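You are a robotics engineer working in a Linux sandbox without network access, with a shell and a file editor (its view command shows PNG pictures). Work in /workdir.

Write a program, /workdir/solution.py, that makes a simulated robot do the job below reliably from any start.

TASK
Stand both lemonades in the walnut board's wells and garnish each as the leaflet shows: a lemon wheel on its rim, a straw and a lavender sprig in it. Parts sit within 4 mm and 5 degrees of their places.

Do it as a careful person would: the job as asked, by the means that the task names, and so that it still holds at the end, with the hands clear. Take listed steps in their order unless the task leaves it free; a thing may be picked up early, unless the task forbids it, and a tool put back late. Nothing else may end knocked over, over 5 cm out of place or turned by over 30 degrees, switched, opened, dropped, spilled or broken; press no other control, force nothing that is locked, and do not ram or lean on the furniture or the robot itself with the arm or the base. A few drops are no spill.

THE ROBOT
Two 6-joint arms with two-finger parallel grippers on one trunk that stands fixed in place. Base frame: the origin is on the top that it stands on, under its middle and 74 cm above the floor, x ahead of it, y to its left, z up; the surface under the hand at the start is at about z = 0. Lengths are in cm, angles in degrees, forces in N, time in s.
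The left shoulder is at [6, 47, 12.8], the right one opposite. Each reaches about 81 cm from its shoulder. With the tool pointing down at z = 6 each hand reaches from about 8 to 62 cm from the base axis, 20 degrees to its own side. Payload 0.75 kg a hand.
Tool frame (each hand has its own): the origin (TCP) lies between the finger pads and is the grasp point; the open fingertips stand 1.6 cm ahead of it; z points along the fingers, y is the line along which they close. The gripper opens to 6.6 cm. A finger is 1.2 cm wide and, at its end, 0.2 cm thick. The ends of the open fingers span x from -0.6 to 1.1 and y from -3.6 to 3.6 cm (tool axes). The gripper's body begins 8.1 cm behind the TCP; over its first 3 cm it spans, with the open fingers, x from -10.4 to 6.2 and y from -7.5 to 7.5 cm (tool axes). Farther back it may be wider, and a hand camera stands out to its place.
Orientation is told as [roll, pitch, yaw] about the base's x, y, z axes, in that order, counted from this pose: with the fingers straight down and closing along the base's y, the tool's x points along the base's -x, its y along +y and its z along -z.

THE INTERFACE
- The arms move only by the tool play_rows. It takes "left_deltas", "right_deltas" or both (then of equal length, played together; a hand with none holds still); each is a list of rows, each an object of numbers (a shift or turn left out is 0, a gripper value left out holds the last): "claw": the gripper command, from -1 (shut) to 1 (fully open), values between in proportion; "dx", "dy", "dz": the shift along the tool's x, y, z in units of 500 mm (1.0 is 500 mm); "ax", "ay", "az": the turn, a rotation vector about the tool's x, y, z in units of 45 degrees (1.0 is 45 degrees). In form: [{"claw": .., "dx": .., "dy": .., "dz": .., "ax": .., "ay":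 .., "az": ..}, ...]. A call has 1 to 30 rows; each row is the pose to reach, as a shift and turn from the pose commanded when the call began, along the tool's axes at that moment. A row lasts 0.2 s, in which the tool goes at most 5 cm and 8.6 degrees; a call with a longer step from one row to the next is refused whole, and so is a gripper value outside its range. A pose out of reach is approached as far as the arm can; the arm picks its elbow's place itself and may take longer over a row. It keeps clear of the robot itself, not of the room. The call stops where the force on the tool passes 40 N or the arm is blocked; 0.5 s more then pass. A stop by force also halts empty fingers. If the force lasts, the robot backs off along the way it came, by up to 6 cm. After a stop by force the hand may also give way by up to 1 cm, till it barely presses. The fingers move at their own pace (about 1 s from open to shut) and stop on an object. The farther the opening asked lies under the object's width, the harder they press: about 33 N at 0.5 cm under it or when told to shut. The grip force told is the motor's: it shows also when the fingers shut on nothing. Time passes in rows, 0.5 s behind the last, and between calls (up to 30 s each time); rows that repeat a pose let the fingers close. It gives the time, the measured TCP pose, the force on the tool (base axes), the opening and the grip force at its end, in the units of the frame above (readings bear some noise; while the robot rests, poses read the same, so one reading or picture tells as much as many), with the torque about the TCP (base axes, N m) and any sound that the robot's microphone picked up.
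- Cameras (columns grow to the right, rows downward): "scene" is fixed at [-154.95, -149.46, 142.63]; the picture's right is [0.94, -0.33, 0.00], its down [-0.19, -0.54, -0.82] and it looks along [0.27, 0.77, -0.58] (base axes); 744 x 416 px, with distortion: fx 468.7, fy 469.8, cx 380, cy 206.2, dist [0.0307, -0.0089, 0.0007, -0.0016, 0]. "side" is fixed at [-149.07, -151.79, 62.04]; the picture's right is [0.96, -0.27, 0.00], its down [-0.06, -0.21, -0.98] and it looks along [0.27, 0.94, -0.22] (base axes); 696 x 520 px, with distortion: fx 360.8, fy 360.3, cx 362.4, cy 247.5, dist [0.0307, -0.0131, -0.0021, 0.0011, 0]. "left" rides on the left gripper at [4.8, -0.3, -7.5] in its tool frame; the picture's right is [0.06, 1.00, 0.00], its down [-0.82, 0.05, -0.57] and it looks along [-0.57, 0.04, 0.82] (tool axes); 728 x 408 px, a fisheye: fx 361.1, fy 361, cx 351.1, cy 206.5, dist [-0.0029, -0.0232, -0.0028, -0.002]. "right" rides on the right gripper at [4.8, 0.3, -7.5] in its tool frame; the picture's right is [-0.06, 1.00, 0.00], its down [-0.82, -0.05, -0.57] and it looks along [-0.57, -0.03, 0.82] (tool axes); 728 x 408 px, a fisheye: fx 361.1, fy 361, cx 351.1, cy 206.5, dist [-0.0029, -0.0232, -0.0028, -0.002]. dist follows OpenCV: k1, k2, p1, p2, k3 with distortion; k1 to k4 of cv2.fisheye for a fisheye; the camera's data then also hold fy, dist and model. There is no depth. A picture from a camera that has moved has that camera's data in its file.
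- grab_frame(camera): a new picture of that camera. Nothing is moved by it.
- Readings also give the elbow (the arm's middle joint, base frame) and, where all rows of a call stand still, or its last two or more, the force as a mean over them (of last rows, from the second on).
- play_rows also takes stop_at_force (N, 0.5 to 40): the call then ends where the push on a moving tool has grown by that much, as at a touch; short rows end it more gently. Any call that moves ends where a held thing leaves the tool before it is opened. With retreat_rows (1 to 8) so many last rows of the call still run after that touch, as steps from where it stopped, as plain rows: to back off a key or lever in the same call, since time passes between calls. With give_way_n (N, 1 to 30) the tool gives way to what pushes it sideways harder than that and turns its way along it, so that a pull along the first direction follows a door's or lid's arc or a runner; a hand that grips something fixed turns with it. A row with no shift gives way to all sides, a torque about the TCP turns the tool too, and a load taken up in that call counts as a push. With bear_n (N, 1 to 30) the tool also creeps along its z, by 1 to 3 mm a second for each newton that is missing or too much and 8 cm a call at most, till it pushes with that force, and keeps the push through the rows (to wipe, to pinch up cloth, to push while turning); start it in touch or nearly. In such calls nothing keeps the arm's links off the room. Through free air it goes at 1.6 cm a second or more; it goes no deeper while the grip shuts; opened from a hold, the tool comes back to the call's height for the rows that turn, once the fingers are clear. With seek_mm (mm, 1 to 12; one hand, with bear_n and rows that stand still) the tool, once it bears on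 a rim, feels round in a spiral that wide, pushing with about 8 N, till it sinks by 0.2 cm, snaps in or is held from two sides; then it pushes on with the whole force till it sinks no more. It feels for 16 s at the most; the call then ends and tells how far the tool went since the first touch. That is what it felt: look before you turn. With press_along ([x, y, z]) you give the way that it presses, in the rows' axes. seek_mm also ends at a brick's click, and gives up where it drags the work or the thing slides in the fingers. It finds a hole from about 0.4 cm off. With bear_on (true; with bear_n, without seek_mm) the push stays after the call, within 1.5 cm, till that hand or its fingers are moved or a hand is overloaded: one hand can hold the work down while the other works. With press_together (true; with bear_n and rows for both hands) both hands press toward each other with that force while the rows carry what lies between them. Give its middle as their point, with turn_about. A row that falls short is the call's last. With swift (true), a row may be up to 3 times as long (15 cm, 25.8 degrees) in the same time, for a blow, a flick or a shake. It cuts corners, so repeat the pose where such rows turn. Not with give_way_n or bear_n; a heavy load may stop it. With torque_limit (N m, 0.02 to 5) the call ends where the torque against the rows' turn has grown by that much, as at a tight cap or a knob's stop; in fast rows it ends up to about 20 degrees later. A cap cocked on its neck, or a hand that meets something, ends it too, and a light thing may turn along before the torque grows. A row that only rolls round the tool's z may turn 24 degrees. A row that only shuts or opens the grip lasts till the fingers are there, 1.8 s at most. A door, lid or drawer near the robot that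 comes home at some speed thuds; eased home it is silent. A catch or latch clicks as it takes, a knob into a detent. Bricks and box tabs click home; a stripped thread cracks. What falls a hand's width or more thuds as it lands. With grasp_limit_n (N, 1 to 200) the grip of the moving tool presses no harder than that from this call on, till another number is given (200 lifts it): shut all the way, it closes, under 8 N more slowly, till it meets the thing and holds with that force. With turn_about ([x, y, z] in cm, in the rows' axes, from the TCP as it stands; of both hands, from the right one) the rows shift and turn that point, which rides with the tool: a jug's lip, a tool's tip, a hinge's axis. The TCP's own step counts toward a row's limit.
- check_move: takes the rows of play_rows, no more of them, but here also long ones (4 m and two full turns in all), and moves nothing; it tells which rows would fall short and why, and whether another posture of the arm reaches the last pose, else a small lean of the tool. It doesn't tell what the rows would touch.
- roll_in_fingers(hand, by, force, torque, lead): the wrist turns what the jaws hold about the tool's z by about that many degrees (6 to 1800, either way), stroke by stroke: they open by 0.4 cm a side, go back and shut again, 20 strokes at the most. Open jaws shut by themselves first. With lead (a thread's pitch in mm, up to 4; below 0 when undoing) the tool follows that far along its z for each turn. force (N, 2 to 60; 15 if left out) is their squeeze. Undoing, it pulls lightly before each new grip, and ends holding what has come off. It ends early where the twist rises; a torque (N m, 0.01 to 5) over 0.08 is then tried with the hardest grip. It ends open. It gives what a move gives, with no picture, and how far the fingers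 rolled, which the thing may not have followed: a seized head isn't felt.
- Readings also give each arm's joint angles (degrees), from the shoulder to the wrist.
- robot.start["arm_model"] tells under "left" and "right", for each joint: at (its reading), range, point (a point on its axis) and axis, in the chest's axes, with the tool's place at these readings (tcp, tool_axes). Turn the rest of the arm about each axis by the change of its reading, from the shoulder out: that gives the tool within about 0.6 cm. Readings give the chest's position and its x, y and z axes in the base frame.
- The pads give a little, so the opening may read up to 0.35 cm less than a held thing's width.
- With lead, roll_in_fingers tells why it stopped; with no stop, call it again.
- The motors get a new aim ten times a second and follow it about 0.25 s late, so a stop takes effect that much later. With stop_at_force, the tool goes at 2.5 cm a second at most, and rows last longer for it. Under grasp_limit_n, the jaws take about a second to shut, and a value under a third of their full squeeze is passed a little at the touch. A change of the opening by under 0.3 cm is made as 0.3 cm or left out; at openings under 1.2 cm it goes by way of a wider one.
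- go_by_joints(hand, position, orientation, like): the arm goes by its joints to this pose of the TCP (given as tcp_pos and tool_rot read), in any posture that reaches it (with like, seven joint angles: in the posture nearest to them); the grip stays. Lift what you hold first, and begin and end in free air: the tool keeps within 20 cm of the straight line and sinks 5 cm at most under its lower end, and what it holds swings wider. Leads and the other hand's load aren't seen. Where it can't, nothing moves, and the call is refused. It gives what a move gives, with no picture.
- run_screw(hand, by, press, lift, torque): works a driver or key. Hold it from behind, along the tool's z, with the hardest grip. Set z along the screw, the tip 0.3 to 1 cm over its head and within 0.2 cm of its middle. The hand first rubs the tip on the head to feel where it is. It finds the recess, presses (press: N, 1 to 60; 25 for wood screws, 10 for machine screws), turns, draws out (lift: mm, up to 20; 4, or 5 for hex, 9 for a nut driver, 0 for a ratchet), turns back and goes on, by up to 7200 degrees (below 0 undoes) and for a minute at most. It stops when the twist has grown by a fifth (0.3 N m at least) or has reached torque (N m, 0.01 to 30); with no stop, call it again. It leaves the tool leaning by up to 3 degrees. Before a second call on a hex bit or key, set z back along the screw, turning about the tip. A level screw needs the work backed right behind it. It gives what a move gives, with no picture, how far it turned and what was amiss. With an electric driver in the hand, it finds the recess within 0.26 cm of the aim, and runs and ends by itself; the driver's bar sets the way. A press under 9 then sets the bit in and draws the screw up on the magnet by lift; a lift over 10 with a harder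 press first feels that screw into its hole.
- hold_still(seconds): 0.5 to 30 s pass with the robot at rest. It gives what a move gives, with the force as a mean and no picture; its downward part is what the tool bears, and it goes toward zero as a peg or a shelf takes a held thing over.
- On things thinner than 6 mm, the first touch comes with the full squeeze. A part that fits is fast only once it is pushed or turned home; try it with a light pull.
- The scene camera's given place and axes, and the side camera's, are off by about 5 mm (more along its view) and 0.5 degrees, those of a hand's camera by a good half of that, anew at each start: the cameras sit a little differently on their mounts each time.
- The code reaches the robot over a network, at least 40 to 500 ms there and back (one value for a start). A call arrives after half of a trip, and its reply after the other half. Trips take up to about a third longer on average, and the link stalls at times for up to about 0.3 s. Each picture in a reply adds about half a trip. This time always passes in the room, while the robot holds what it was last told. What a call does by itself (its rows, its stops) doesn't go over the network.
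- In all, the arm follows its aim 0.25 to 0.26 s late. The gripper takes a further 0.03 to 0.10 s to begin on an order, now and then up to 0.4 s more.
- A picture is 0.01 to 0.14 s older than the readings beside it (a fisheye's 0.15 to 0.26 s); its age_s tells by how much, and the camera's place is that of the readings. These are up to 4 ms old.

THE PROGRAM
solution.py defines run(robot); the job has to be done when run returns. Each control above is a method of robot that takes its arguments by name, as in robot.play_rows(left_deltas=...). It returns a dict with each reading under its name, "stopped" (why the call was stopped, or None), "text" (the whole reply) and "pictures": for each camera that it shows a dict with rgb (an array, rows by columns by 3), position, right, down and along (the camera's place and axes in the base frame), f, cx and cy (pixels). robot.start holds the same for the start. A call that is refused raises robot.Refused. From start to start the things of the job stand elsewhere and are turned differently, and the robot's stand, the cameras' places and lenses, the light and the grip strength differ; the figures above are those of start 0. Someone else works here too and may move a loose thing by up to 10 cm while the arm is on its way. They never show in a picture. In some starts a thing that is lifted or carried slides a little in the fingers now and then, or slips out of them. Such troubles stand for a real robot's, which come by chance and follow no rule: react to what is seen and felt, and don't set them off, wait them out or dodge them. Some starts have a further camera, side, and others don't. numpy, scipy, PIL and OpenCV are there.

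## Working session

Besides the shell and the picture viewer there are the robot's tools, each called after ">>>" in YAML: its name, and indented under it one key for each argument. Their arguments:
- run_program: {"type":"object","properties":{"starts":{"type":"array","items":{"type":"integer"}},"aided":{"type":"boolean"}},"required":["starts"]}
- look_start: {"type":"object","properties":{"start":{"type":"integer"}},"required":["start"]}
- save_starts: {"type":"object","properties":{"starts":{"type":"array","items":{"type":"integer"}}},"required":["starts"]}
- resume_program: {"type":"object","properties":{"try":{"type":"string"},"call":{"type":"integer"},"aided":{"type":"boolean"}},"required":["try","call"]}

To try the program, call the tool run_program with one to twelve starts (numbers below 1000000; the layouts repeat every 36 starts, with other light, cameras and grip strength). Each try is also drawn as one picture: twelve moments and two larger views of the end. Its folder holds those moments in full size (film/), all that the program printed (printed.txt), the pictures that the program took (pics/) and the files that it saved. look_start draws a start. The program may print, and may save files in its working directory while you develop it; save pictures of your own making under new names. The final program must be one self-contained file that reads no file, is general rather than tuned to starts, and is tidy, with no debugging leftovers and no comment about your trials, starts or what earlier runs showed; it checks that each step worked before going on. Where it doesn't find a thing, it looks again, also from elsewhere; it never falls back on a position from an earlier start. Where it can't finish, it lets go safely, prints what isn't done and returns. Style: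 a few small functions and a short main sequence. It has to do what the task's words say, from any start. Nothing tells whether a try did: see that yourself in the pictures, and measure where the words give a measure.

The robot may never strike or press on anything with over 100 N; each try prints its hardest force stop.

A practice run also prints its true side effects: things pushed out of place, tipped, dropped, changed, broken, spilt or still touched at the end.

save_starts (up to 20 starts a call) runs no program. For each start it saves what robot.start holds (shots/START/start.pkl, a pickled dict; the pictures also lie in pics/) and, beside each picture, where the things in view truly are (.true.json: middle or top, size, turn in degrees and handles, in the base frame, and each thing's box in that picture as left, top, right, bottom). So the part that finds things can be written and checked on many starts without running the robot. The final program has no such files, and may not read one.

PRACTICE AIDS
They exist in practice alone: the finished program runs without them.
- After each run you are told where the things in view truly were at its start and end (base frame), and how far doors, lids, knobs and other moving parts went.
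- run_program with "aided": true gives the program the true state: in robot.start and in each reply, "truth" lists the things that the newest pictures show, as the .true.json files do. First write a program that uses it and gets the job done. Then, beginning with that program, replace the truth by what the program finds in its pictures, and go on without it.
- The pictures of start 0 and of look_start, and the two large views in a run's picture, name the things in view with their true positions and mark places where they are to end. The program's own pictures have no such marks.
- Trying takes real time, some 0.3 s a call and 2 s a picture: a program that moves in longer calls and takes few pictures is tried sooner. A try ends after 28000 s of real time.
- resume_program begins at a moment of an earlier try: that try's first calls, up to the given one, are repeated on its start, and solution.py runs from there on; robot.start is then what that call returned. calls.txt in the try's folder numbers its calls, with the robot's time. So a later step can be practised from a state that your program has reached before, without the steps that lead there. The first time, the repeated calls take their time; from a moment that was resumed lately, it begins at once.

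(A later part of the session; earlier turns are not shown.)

View /workdir/runs/136_start102/film.png

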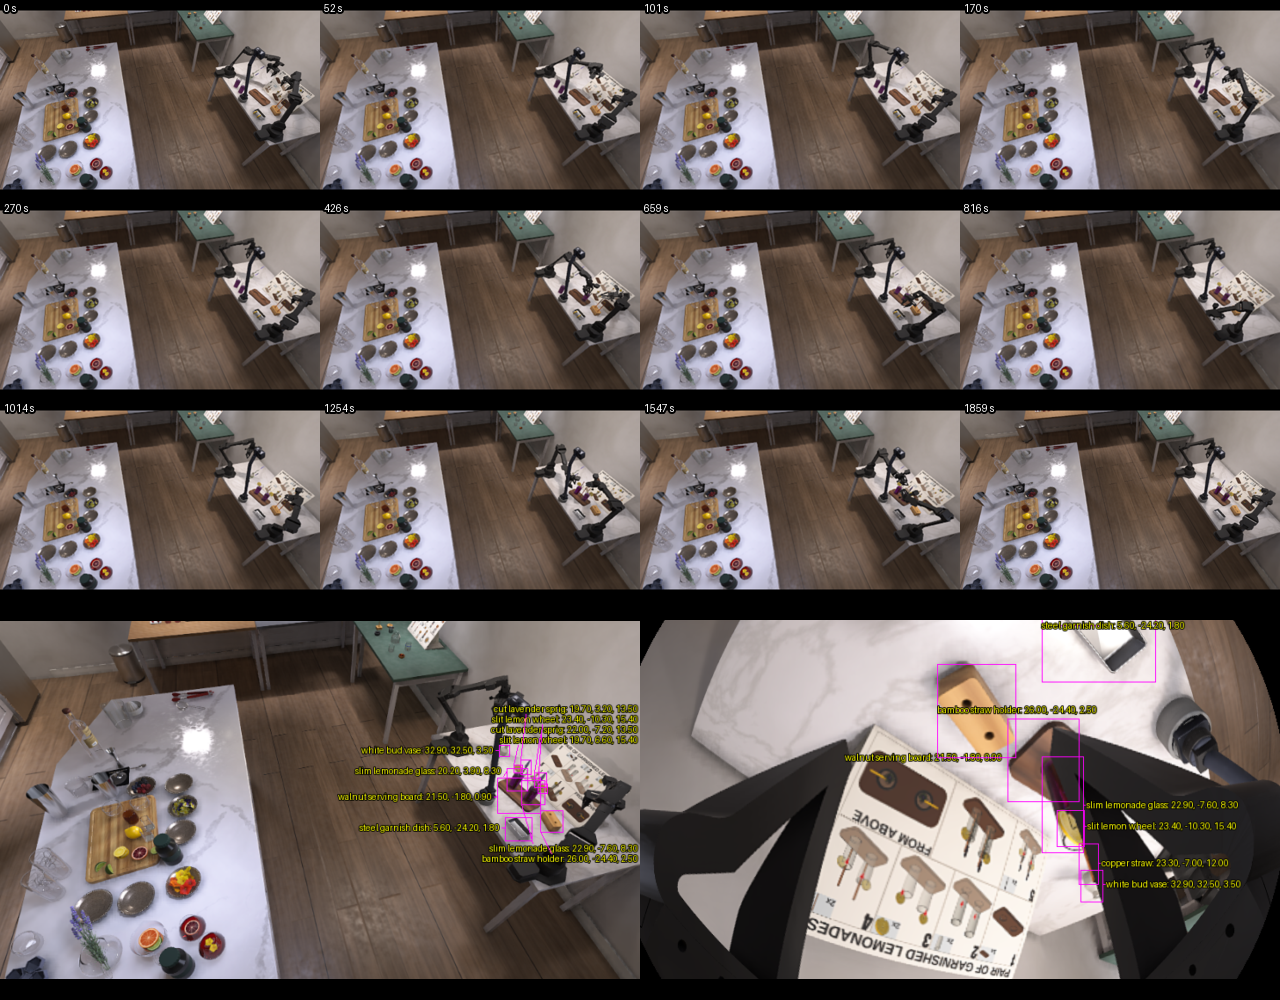

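```bash
cd /workdir && for d in old/src_*; do echo $d $(grep -h 'HAND, PITCHES, FORCE\|HAND, .*FORCE' $d/c_things.py | head -2); done; ls runs | awk -F_ '{print $1}' | sort -n | uniq -c | awk '{printf "%s(%s) ", $2, $1}'; echo; cat dev/sheet.py; cat dev/grips.py; cat dev/events.py; cat dev/devkit.py
```

```text
old/src_0300 HAND, WIDE, PITCHES, FORCE, GAPS, LIFT, SLIDES = "left", OPEN, (30, 22, 38, 46), 40, (5.1, 6.0), 4.5, (0, 1.3, 2.6) HAND, PITCHES, FORCE, GAPS, LIFT = "right", (35, 28, 42, 20, 50, 10, 58, 0), 5, (0.35, 0.9), 4.5
old/src_0714 HAND, PITCHES, FORCE, GAPS, LIFT = "left", (30, 22, 38, 46), 30, (5.1, 6.0), 3.0 HAND, PITCHES, FORCE, GAPS, LIFT = "right", (35, 28, 42, 20, 50, 10), 5, (0.35, 0.9), 4.5
old/src_0900 HAND, WIDE, PITCHES, FORCE, GAP, LIFT, SLIDES = "left", OPEN, (30, 22, 38, 46), 40, 4.95, 4.5, (0, 1.3, 2.6) HAND, PITCHES, FORCE, GAP, LIFT = "right", (35, 28, 42, 20, 50, 10, 58, 0), 5, 0.35, 4.5
old/src_1315 HAND, PITCHES, FORCE, GAP, LIFT = "right", (35, 28, 42, 20, 50, 10, 58, 0), 5, 0, 4.5
old/src_1430 HAND, PITCHES, FORCE, GAPS, LIFT = "left", (30, 22, 38, 46), 30, (5.1, 6.0), 3.0 HAND, PITCHES, FORCE, GAPS, LIFT = "right", (35, 28, 42, 20, 50, 10), 5, (0.35, 0.9), 4.5
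old/src_1900 HAND, PITCHES, FORCE, GAPS, LIFT = "left", (30, 22, 38, 46), 30, (5.1, 6.0), 3.0 HAND, PITCHES, FORCE, GAPS, LIFT = "right", (35, 28, 42, 20, 50, 10, 58, 0), 5, (0.35, 0.9), 4.5
old/src_2100 HAND, PITCHES, FORCE, GAPS, LIFT = "left", (30, 22, 38, 46), 30, (5.1, 6.0), 3.0 HAND, PITCHES, FORCE, GAPS, LIFT = "right", (35, 28, 42, 20, 50, 10, 58, 0), 5, (0.35, 0.9), 4.5
old/src_2300 HAND, PITCHES, FORCE, GAPS, LIFT = "left", (30, 22, 38, 46), 30, (5.1, 6.0), 3.0 HAND, PITCHES, FORCE, GAPS, LIFT = "right", (35, 28, 42, 20, 50, 10, 58, 0), 5, (0.35, 0.9), 4.5
old/src_B HAND, PITCHES, FORCE, GAP, LIFT = "right", (35, 28, 42, 20, 50, 10, 58, 0), 2, 0, 4.5
old/src_C HAND, PITCHES, FORCE, FIRM, GAP, LIFT = "right", (35, 28, 42, 20, 50, 10, 58, 0), 2, 5, 0, 4.5
old/src_D HAND, PITCHES, FORCE, FIRM, GAP, LIFT = "right", (35, 28, 42, 20, 50, 10, 58, 0), 2, 5, 0, 4.5
old/src_E HAND, PITCHES, FORCE, FIRM, GAP, LIFT = "right", (35, 28, 42, 20, 50, 10, 58, 0), 2, 5, 0, 4.5
old/src_F HAND, PITCHES, FORCE, FIRM, GAP, LIFT = "right", (35, 28, 42, 20, 50, 10, 58, 0), 2, 5, 0, 4.5
old/src_G HAND, PITCHES, FORCE, FIRM, GAP, LIFT = "right", (35, 28, 42, 20, 50, 10, 58, 0), 2, 5, 0, 4.5
003(1) 004(1) 005(6) 006(1) 007(1) 008(1) 009(1) 010(1) 011(1) 012(1) 013(1) 014(1) 015(2) 016(1) 017(4) 018(1) 019(2) 020(2) 021(8) 022(2) 023(1) 024(4) 025(4) 026(8) 027(1) 028(10) 029(1) 030(12) 031(1) 032(1) 033(1) 034(1) 035(1) 036(1) 037(1) 038(1) 039(1) 040(1) 041(1) 042(1) 043(12) 044(1) 045(12) 046(2) 047(2) 048(12) 049(1) 050(1) 051(1) 052(1) 053(1) 054(1) 055(1) 056(1) 057(1) 058(1) 059(1) 060(1) 061(1) 062(1) 063(1) 064(1) 065(1) 066(1) 067(1) 068(1) 069(1) 070(1) 071(1) 072(1) 073(1) 074(1) 075(1) 076(1) 077(1) 078(1) 079(1) 080(1) 081(1) 082(1) 083(1) 084(1) 085(12) 087(1) 088(1) 089(1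) 090(1) 091(1) 093(12) 094(1) 095(1) 096(1) 097(1) 098(1) 099(1) 100(1) 102(6) 103(1) 104(1) 105(1) 106(1) 107(1) 108(1) 109(1) 110(1) 111(1) 112(1) 113(1) 114(12) 116(1) 117(1) 118(1) 119(1) 120(1) 121(1) 122(1) 123(1) 124(1) 125(1) 126(1) 127(1) 128(1) 129(1) 130(1) 131(12) 134(1) 136(12) 
import cv2,numpy as np,glob,sys
run,a,b=sys.argv[1],int(sys.argv[2]),int(sys.argv[3])
hand=sys.argv[4] if len(sys.argv)>4 else ''
fs=sorted((f for f in glob.glob(f'/workdir/runs/{run}/pics/*{hand}.png') if a<=int(f.split('/')[-1].split('_')[0])<=b),key=lambda f:int(f.split('/')[-1].split('_')[0]))
ims=[]
for f in fs:
    im=cv2.resize(cv2.imread(f),(728,408))[::-1,::-1].copy()
    im=cv2.resize(im[60:,130:620],None,fx=0.8,fy=0.8,interpolation=cv2.INTER_AREA)
    cv2.putText(im,f.split('/')[-1][:-4],(4,16),0,0.55,(0,255,255),2); ims.append(im)
n=4;ims+=[0*ims[0]]*(-len(ims)%n)
cv2.imwrite('/tmp/v.png',np.vstack([np.hstack(ims[i:i+n]) for i in range(0,len(ims),n)]));print(len(fs))
import sys,glob
run=sys.argv[1]
calls=[l.split() for l in open(f'/workdir/runs/{run}/calls.txt') if l.split() and l.split()[0].isdigit()]
pics=sorted((f.split('/')[-1][:-4] for f in glob.glob(f'/workdir/runs/{run}/pics/*.png') if not f.split('/')[-1].startswith('000')),key=lambda f:int(f.split('_')[0]))
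k=0;out=[];t0=0
for c in calls:
    n,t,name=int(c[0]),float(c[1]),c[3]
    if name=='grab_frame':
        out.append(f'[{n}:{pics[k] if k<len(pics) else "?"}]');k+=1
    elif name=='play_rows': out.append(f'p{t-t0:.1f}')
    elif name=='check_move': out.append('c')
    t0=t
    if n<int(sys.argv[2]): out=[]
print(k,len(pics));print(' '.join(out))
"""picture numbers and hands in order, compact"""
import sys,glob
run=sys.argv[1];a=int(sys.argv[2])
pics=sorted((f.split('/')[-1][:-4] for f in glob.glob(f'/workdir/runs/{run}/pics/*.png') if not f.split('/')[-1].startswith('000')),key=lambda f:int(f.split('_')[0]))
print(' '.join(p.split('_')[0]+p.split('_')[1][0] for p in pics if int(p.split('_')[0])>=a))


# ======== development only
import pickle, time, traceback, io, builtins
np.set_printoptions(precision=2, suppress=True, linewidth=200)
OUT, REC, PICS, CTX, LIMIT = [], [], [], {'t': 0}, 5200
KEY = {'walnut': 'Board', 'slim': 'Glass', 'slit': 'Wheel', 'copper': 'Straw', 'cut': 'Sprig', 'white': 'vase', 'bamboo': 'holder', 'steel': 'dish'}
MID = dict(Board=.85, Glass=7.5, Wheel=0, Straw=10, Sprig=11.5)
def say(*a):
    s = io.StringIO(); builtins.print(*a, file=s); OUT.append('%4d %5.0f p%-3d ' % (CTX.get('n', 0), CTX.get('t', 0), len(PICS)) + s.getvalue().rstrip())
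    open('out.txt', 'a').write(OUT[-1] + '\n')
def print(*a, **k):
    say('**', *a)
class Spy:
    def __init__(s, robot): s.robot, s.start, s.Refused = robot, robot.start, robot.Refused
    def __getattr__(s, name):
        def call(**kw):
            r = getattr(s.robot, name)(**kw); CTX['n'] = CTX.get('n', 0) + 1
            if 'time_s' in r: CTX['t'] = r['time_s']
            if CTX['t'] > LIMIT: raise RuntimeError('time cap')
            if name == 'grab_frame':
                pic = r['pictures'][kw['camera']]; pic['k'], pic['hand'] = len(PICS), kw['camera']
                PICS.append(dict({k: v for k, v in pic.items() if k != 'rgb'}, truth=r.get('truth'), call=CTX['n']))
                for t in r.get('truth') or []:
                    if 'board' in t['name']: CTX['board'] = t
            odd = {k: v for k, v in r.items() if v and ('reach' in k or 'sound' in k or 'short' in k or k == 'stopped' or 'heard' in k or 'micro' in k)}
            if odd and (name != 'check_move' or 'meet the' in r['text']): say('!!', name, str(list(odd.values()))[-130:] if name != 'check_move' else '')
            return r
        return call
def gauge():
    b, t = CTX['cell'].board, CTX.get('board')
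    if b is None or t is None: return None
    a = wrap(bearing(b.R[:, 0]) - t['yaw'], 0, 180); R = about(Z, a)
    return a, R, np.r_[b.p[:2], 0] - R @ np.r_[t['centre'][:2], 0]
def vs_truth(thing, views, g=None):
    name = type(thing).__name__; m = thing.place(MID[name] * Z); g = g or gauge()
    tilt = angle_between(thing.R[:, 2], Z)
    T = [t for v in sorted(views, key=lambda v: -v.picture.get('k', -1))[:3] for t in (PICS[v.picture['k']]['truth'] or []) if KEY.get(t['name'].split()[0]) == name]
    s = f'{name} at {m} tilt {tilt:.2f}' + (' yaw %.1f' % wrap(bearing(thing.R[:, 0]), 90, 180) if name == 'Wheel' else '')
    if not T or not g: return s
    t = min(T, key=lambda t: np.linalg.norm(g[1] @ t['centre'] + g[2] - m).round(0))
    return s + f" | err {m - g[1] @ t['centre'] - g[2]} true tilt {t['tilt']}" + (' yawerr %.1f' % wrap(bearing(thing.R[:, 0]) - t['yaw'] - g[0], 0, 180) if name == 'Wheel' else '')
def _vd(v): return dict(k=v.picture.get('k'), tool=v.tool, p=v.p, R=v.R, gap=v.gap)
def _td(t): return type(t).__name__, t.p, t.R
_measure = measure
def measure(views, things, spreads, *a):
    fit = _measure(views, things, spreads, *a); CTX['fit'] = fit
    if CTX.get('tag'):
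        CTX['last'] = dict(tag=CTX['tag'], call=CTX.get('n'), views=[_vd(v) for v in views], things=[_td(t) for t in things], spreads=spreads, reaches=a, gauge=gauge(), out=[_td(t) for t in fit.things])
    return fit
def _spied(name, f, before=None, after=None):
    def g(*a, **k):
        old = CTX.get('tag'); CTX['tag'] = name
        if before: before(*a, **k)
        r = None
        try:
            r = f(*a, **k); return r
        finally:
            if after: after(r, *a, **k)
            CTX['tag'] = old
    return g
def _report(name):
    def after(r, *a, **k):
        fit = CTX['fit']; REC.append(CTX['last']); n = len(fit.views)
        sd = np.sqrt(np.diag(fit.covariance))[6 * n:6 * n + 6]
        say(f'  {name} #{len(REC) - 1}', vs_truth(fit.things[0], fit.views), '| q', ' '.join('/'.join('%d:%d' % x for x in zip(h, s)) for h, s in zip(fit.hits.T, fit.shown.T)), 'sd %.2f %.2f' % (sd[:3].max(), sd[3:5].max()))
    return after
def _state(a): return f"{a.hand} {a.pose} F {a.reply[a.hand + '_ft_force']} gap {a.gap}"
def _stock(r, cell, *a, **k):
    for t in cell.stock:
        say('  stock', vs_truth(t, [SimpleNamespace(picture=p) for p in PICS if any(KEY.get(x['name'].split()[0]) == type(t).__name__ for x in p['truth'] or [])][-3:]))
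    CTX['ready'] = dict(call=CTX.get('n'), board=_td(cell.board), stock=[_td(t) for t in cell.stock], cal={h: (a.calibration, a.mount, a.given_mount) for h, a in cell.arms.items()})
sight = _spied('sight', sight, after=_report('sight'))
compare = _spied('compare', compare, after=_report('compare'))
get_ready = _spied('ready', get_ready, after=_stock)
advance = _spied("advance", advance, before=lambda cell, kind, well: (snap(cell), say("ADVANCE", kind.__name__, well, {k.__name__[:3] + str(w): int(v) for (k, w), v in cell.verdicts.items() if not v})))
for _n in ('pick', 'place', 'lay_aside', 'put_back', 'inspect', 'search', 'find_board', 'survey', 'recover'):
    globals()[_n] = _spied(_n, globals()[_n], before=lambda *a, _n=_n, **k: say(' ' + _n.upper()))
def _plumb(r, cell, views, stick):
    fit = CTX['fit']; REC.append(dict(CTX['last'], raw=[_vd(v) for v in views], own=[_vd(v.companion) for v in views], stick=_td(stick), board=_td(cell.board), lags=[v.lag for v in views])); sd = np.sqrt(np.diag(fit.covariance))[6 * len(fit.views) + 2:][:3]
    say(f'  plumb #{len(REC) - 1}', vs_truth(r, views) if r else '', 'coarse', np.degrees(stick.R[:2, 2]), 'fine', np.degrees(fit.things[0].R[:2, 2]), 'sd', sd, 'q', '/'.join('%d:%d' % x for x in zip(fit.hits[:, 0], fit.shown[:, 0])), fit.hits[:, 1:].T.tolist())
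plumb = _spied('plumb', plumb, after=_plumb)
in_place = _spied('in_place', in_place, after=lambda r, cell, t, w: say('  in_place', type(t).__name__, w, 'YES' if r else 'NO', (t.place(t.marks().mean(0)) - cell.seat(type(t), w).place(t.marks().mean(0))) @ cell.board.R))
def _truth_of(t, k):
    T = [x for x in PICS[k]['truth'] or [] if KEY.get(x['name'].split()[0]) == type(t).__name__]; g = gauge()
    if not T or not g: return ''
    m = t.place(MID[type(t).__name__] * Z); x = min(T, key=lambda x: np.linalg.norm(g[1] @ x['centre'] + g[2] - m))
    return f"believed-true {m - g[1] @ x['centre'] - g[2]} true z {x['centre'][2]} tilt {x['tilt']}"
def _release(cell, arm):
    t = arm.held.carried(*arm.tool); REC.append(dict(tag='release', views=[], thing=_td(t), k=len(PICS) - 1, q=arm.q, tool=arm.tool, hand=arm.hand, call=CTX['n'], placed={(k.__name__, w): _td(x) for (k, w), x in cell.placed.items()}, gap=arm.gap, N=arm.reply[arm.hand + '_gripper_force'], bias=CTX.get('bias')))
    say('  RELEASE', type(t).__name__, arm.hand, 'lean', np.degrees(t.R[:2, 2]), _truth_of(t, -1))
risk_of = _spied('risk', risk_of, after=lambda r, *a: CTX.setdefault('risks', []).append(round(float(r), 1)))
stand_in = _spied('stand_in', stand_in, before=lambda *a: CTX.update(risks=[]), after=lambda *a: say('  risks', CTX['risks']))
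def _drift(r, held, h, a, b):
    if abs(h - held.GRIP + 2.2) < .01:
        y = unit(a.tool[1][:, 1] * [1, 1, 0]); t = held.carried(*b.tool); REC.append(dict(tag='drift', views=[_vd(a), _vd(b)], held=_td(held), call=CTX['n'], gauge=gauge(), placed={(k.__name__, w): _td(x) for (k, w), x in CTX['cell'].placed.items()}))
        say('  BALANCE', r, 'moved %.2f' % (r[0] + (b.tool[0] - a.tool[0]) @ y), 'gaps', a.gap, b.gap, 'pics', a.picture['k'], b.picture['k'], _truth_of(t, -2), '|', _truth_of(t, -1))
drift = _spied('drift', drift, after=_drift)
let_go = _spied('let_go', let_go, before=_release)
_grip = Arm.grip
def _spy_grip(s, *gaps, **k):
    _grip(s, *gaps, **k)
    if k or len(gaps) > 2: say('  grip', 0 if k else gaps[-1], _state(s), 'N', s.reply[s.hand + '_gripper_force'])
Arm.grip = _spy_grip
_settle = Arm.settle
def _spy_settle(s, goal, *a, **k):
    n = CTX['n']; r = _settle(s, goal, *a, **k); p, R = s.tool
    say('   settle', CTX['n'] - n, p - goal[:3], turned_by(R @ axes_of(goal).T), 'F', s.reply[s.hand + '_ft_force']); return r
Arm.settle = _spy_settle
_Cell_init = Cell.__init__
def _spy_init(s, robot): _Cell_init(s, robot); CTX['cell'] = s
Cell.__init__ = _spy_init
_run = run
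if "lab" in globals(): _run = lambda robot: lab(restore(robot))
def run(robot):
    t0 = time.time(); c0 = time.process_time()
    try:
        _run(Spy(robot)); say('JOB END')
        if 'extra' in globals(): extra(CTX['cell'])
    except Exception: say(traceback.format_exc()); builtins.print('CRASH', OUT[-1][-400:])
    say('real %.0f s cpu %.0f' % (time.time() - t0, time.process_time() - c0))
    pickle.dump(dict(rec=REC, pics=PICS, ready=CTX.get('ready')), open('rec.pkl', 'wb'))
def _snap(cell):
    L = lambda t: (type(t).__name__, t.p.tolist(), t.R.tolist())
    return dict(board=L(cell.board), stock=[L(t) for t in cell.stock], stands=[s.tolist() for s in cell.stands], placed={(k.__name__, w): L(t) for (k, w), t in cell.placed.items()},
                arms={h: (a.calibration.tolist(), [m.tolist() for m in a.mount], [m.tolist() for m in a.given_mount], a.slack.tolist(), a.held and L(a.held), a.origin and [o.tolist() for o in a.origin]) for h, a in cell.arms.items()},
                verdicts={(k.__name__, w): bool(v) for (k, w), v in cell.verdicts.items()}, setbacks={(k.__name__, w): v for (k, w), v in cell.setbacks.items()}, tboard=CTX.get('board'))
def snap(cell): open('snaps.txt', 'a').write(repr((CTX.get('n', 0), _snap(cell))) + '\n')
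def restore(robot):
    T = lambda d: globals()[d[0]](np.array(d[1]), np.array(d[2]))
    CTX['n'], s = SNAP if 'SNAP' in globals() else SNAPS[min(SNAPS, key=lambda t: abs(t - robot.start['time_s']))]
    robot.start = dict(robot.start, pictures={h: robot.grab_frame(camera=h)['pictures'][h] for h in SIDE})
    cell = Cell(robot); cell.board = T(s['board']); cell.stock = [T(t) for t in s['stock']]; cell.stands = [np.array(x) for x in s['stands']]
    cell.placed = {(globals()[k], w): T(t) for (k, w), t in s['placed'].items()}; CTX['board'] = s['tboard']
    cell.verdicts = {(globals()[k], w): v for (k, w), v in s['verdicts'].items()}; cell.setbacks.update({(globals()[k], w): v for (k, w), v in s['setbacks'].items()})
    for h, a in cell.arms.items():
        c, m, g, sl, held, o = s['arms'][h]; a.origin = o and tuple(map(np.array, o)); a.calibration, a.mount, a.given_mount, a.slack, a.held = np.array(c), tuple(map(np.array, m)), tuple(map(np.array, g)), np.array(sl), held and T(held)
    CTX['ready'] = dict(call=CTX['n'], board=_td(cell.board), stock=[], cal={h: (a.calibration, a.mount, a.given_mount) for h, a in cell.arms.items()})
    return cell
def true_one(name, near):
    g = gauge(); T = [t for t in PICS[-1]['truth'] if KEY.get(t['name'].split()[0]) == name]
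    t = min(T, key=lambda t: np.linalg.norm(g[1] @ t['centre'] + g[2] - near)); return dict(t, at=g[1] @ t['centre'] + g[2])
def scan(arm, pivot, probes=13):
    """The held stick's true direction in tool axes, from where the true tilt's rounding flips."""
    thing = arm.held.carried(*arm.tool); name = type(thing).__name__; foot = thing.place(pivot * Z); R0 = swing(thing.R[:, 2], Z) @ thing.R
    G = grid((-1.5, -1.5), (1.5, 1.5), .02).reshape(-1, 2); post = np.exp(-dot(G, G) / 2); D = turn(np.c_[-G[:, 1], G[:, 0], 0 * G[:, 0]]) @ Z
    Rt = R0 @ arm.held.R.T; D = D @ Rt
    for _ in range(probes):
        mean = post @ G / post.sum(); C = (G - mean).T * post @ (G - mean) / post.sum(); u = np.linalg.eigh(C)[1][:, 1] * RANDOM.choice([-1, 1])
        lean = -mean + .5 * u; R = turn(np.r_[-lean[1], lean[0], 0]) @ R0
        arm.settle(hand_pose(arm, arm.held, foot + (thing.GRIP - pivot) * R[:, 2], R), .2, .12, 3, .3); arm.look()
        t = true_one(name, thing.place(11 * Z))['tilt']; tilt = angle_between(D @ arm.tool[1].T, Z)
        post = post * (.002 + 1 / (1 + np.exp(np.clip((np.abs(tilt - t) - .5) / .015, -50, 50))))
    mean = post @ G / post.sum(); say('SCAN: true lean when taken for upright', mean, 'sd', np.sqrt(post @ (G - mean) ** 2 / post.sum()))
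    d = unit(post @ D); REC.append(dict(tag='scan', d=d, k=len(PICS), views=[])); return d
```

```bash
cd /workdir && python3 dev/grips.py 136_start102 290 | tail -1 | cut -c1-3000; echo; python3 dev/grips.py 136_start103 290 | tail -1 | cut -c1-3000
```

```text
[291:336_right] [293:338_left] p2.3 p1.4 p1.4 p1.4 p1.4 p1.4 p1.6 p1.3 p1.4 p2.0 c p1.3 [307:352_right] [309:354_left] c p6.2 [313:359_right] [315:361_left] p5.0 p3.4 p1.5 c p2.2 [322:368_right] c p5.3 [326:372_right] c p4.2 [330:377_right] [332:379_left] c p3.7 p2.0 c p3.4 [339:386_right] c p4.0 [343:390_right] p2.2 c p4.8 p4.8 [349:397_right] p2.4 [352:400_right] p2.0 [355:403_right] p2.0 p1.4 p3.7 p2.8 c p6.0 p2.4 p1.4 c p5.9 [367:416_left] [369:418_right] c p3.6 [373:422_left] [375:424_right] p1.8 p1.5 c p3.9 [381:430_left] [383:432_right] c p4.4 p4.4 [388:437_left] [390:439_right] p1.8 p1.4 p1.4 p1.4 p1.3 p1.4 p2.4 p1.4 p1.3 p2.0 c p3.9 p4.0 [405:455_left] [407:457_right] c p5.0 [411:461_left] [413:463_right] p5.0 p3.2 p2.0 c p2.6 [420:471_left] c p4.8 [424:475_left] c p4.4 p4.2 [429:480_left] [431:482_right] c p3.5 p1.8 c p4.2 [438:490_right] c p5.6 p5.4 [443:495_right] p4.0 c p3.7 [448:500_right] p2.4 [451:503_right] p2.1 [454:506_right] p1.8 p4.5 p2.7 c p5.7 p2.4 p1.4 p1.4 c p4.0 [466:519_left] [468:521_right] c p6.2 [472:525_left] [474:527_right] p2.0 p1.4 p1.6 c p1.3 [481:534_left] [483:536_right] c p5.8 [487:540_left] [489:542_right] p1.8 p2.3 p1.6 p1.3 p1.8 c p1.4 [498:552_left] [500:554_right] c p5.9 [504:558_left] [506:560_right] p4.6 p3.4 p2.1 c p3.1 [513:567_right] c p6.5 [517:571_right] c p6.0 [521:576_right] [523:578_left] c p4.0 p3.9 p1.8 c p2.6 [531:586_right] c p4.9 [535:590_right] p3.9 c p2.7 [540:595_right] p2.4 [543:598_right] p2.1 [546:601_right] p2.0 p3.0 p3.4 c p5.8 p2.0 c p3.8 [556:612_left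] [558:614_right] c p4.2 p4.1 [563:619_left] [565:621_right] c p4.1 [569:625_left] [571:627_right] c p4.5 [575:631_left] [577:633_right] c p3.8 [581:637_left] [583:639_right] c p4.8 p4.7 [588:645_left] [590:647_right] c p3.8 p3.8 p2.3 p6.0 p3.1 [598:655_right] p5.0 p3.2 p2.0 c p4.4 [605:662_left] c p6.2 [609:666_left] c p4.3 [613:671_left] [615:673_right] c p3.1 p1.7 c p4.0 p4.0 [623:681_right] c p4.8 [627:685_right] p2.3 c p3.4 [632:690_right] p2.5 p1.3 p1.4 p1.4 [638:696_right] p2.0 p1.4 [642:700_right] p2.0 p1.4 p3.0 p3.4 c p5.7 p2.0 c p4.5 [653:712_left] [655:714_right] c p5.2 p5.1 [660:719_left] [662:721_right] c p4.6 [666:725_left] [668:727_right] c p6.5 [672:731_left] [674:733_right] c p2.4 [678:737_left] [680:739_right] c p6.5 [684:744_left] [686:746_right] c p3.8 p3.8 p2.3 p1.4 p5.8 p2.3 p2.8 [696:756_right] p5.0 p3.2 p2.0 c p3.2 [703:763_left] c p5.1 [707:767_left] c p5.0 p4.9 [712:772_left] [714:774_right] c p2.0 [718:779_left] c p4.5 p4.4 [723:784_left] c p5.6 [727:788_left] [729:790_right] c p3.0 p1.7 c p4.6 [736:797_left] c p3.7 [740:801_left] p2.2 c p4.6 [745:806_left] p2.4 [748:809_left] p2.0 [751:812_left] p2.1 p1.5 p2.6 p4.3 c p5.7 p2.0 c p3.2 [762:824_right] [764:826_left] c p6.3 [768:830_right] [770:832_left] c p5.2 p5.0 [775:837_right] [777:839_left] c p1.7 [781:843_right] [783:845_left] c p6.4 [787:849_right] [789:851_left] c p2.8 [793:855_right] [795:857_left] c p3.4 p3.8 p2.4 p6.0 p1.3 p3.5 p3.3 p3.2 [806:869_

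[290:330_left] c p3.8 p3.9 [295:336_right] [297:338_left] p4.4 p3.0 p1.4 c p3.6 [304:345_right] c p5.4 [308:349_right] c p4.1 [312:354_right] [314:356_left] c p4.2 p1.8 c p6.0 [321:363_right] c p3.6 [325:367_right] p2.0 c p4.8 p4.8 [331:374_right] p2.1 [334:377_right] p1.8 [337:380_right] p1.6 p3.7 p2.6 c p4.3 p4.0 p2.2 p1.2 p1.3 p1.2 c p4.8 [351:395_left] [353:397_right] c p4.6 [357:401_left] [359:403_right] p1.6 p1.3 p1.4 p1.2 c p2.3 [367:412_left] [369:414_right] c p4.0 p3.8 [374:419_left] [376:421_right] p1.6 p2.3 p1.8 c p2.8 [383:428_left] [385:430_right] c p6.0 [389:435_left] [391:437_right] p5.2 p3.0 p1.8 c p3.6 [398:444_right] c p3.8 [402:448_right] c p5.3 [406:452_right] [408:454_left] c p5.9 p1.6 c p4.2 p4.2 [416:463_right] c p6.0 [420:467_right] p3.7 c c c c c c c c c c c c c p5.2 [437:484_right] p2.1 [440:488_right] p1.8 [443:491_right] p1.6 p3.6 p2.6 c p5.4 p2.2 p1.2 c p4.6 [454:502_left] [456:504_right] c p6.0 [460:508_left] [462:511_right] p1.6 p1.2 p1.2 p1.2 p1.2 p1.5 p1.2 p1.2 c p2.0 [474:523_left] [476:525_right] c p4.4 [480:529_left] [482:531_right] p1.6 p2.2 p1.2 p1.2 p2.0 c p2.9 [491:540_left] [493:542_right] c p4.2 p4.3 [498:548_left] [500:550_right] p4.6 p3.2 p2.0 c p3.8 [507:557_right] c p4.4 [511:561_right] c p6.0 [515:565_right] [517:567_left] c p4.2 p4.1 p1.6 c p4.9 [525:576_right] c p3.4 [529:580_right] p3.6 c p3.4 [534:585_right] p2.2 [537:588_right] p1.8 [540:591_right] p1.8 p2.6 p3.2 c p6.5 p1.8 c p4.2 [550:602_left] [552:604_right] c p5.7 [556:608_left] [558:610_right] c p3.8 [562:614_left] [564:616_right] c p5.2 [568:620_left] [570:622_right] c p4.4 [574:626_left] [576:628_right] c p5.0 p4.8 [581:634_left] [583:636_right] c p4.2 p4.0 p3.6 p2.3 p5.8 p1.2 p2.3 [593:646_right] p4.8 p3.0 p1.9 c p4.4 [600:653_left] c p5.8 [604:658_left] c p5.2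 p5.0 [609:663_left] [611:665_right] c p5.8 p1.5 c p5.8 [618:672_right] c p3.4 [622:676_right] p2.1 c p2.9 [627:681_right] p2.2 [630:684_right] p1.8 [633:687_right] p1.5 p1.3 p2.6 p3.2 c p6.1 p1.8 c p5.4 [644:699_left] [646:701_right] c p4.6 [650:705_left] [652:707_right] c p6.5 [656:711_left] [658:713_right] c p6.2 p6.0 [663:718_left] [665:720_right] c p5.4 [669:725_left] [671:727_right] c p3.2 [675:731_left] [677:733_right] c p3.8 p3.6 p2.2 p5.7 p1.2 p2.2 [686:742_right] p4.8 p3.0 p1.9 c p3.5 [693:749_left] c p5.4 [697:753_left] c p4.3 p4.0 [702:759_left] [704:761_right] c p2.0 [708:765_left] c p4.4 p4.4 [713:770_left] c p3.8 [717:774_left] [719:776_right] c p2.4 p1.5 c p3.6 [726:783_left] c p4.0 [730:787_left] p1.9 c p4.6 [735:792_left] p2.2 [738:795_left] p1.8 p1.2 [742:799_left] p1.8 p1.3 p1.2 p1.2 p2.4 p4.2 c p6.0 p1.8 c p2.8 [755:813_right] [757:815_left] c p5.6 [761:819_right] [763:821_left] c p2.8 [767:825_right] [769:827_left] c p3.4 [773:831_right] [775:833_left] c p3.8 [779:837_right] [781:839_left] c p2.4 [785:843_right] [787:845_left] c p3.4 p3.6 p2.2 p1.2 p1.2 p5.9 p1.2 p3.0 p3.2 [799:858_left] p1.8 [802:861_left] p2.5 [805:864_left] p4.2 p3.2 p2.1 c p4.8 [812:871_r
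```

```bash
cd /workdir && python3 dev/sheet.py 136_start102 490 561; cp /tmp/v.png /tmp/v102.png; python3 dev/sheet.py 136_start103 463 551; cp /tmp/v.png /tmp/v103.png
```

```text
17
17
```

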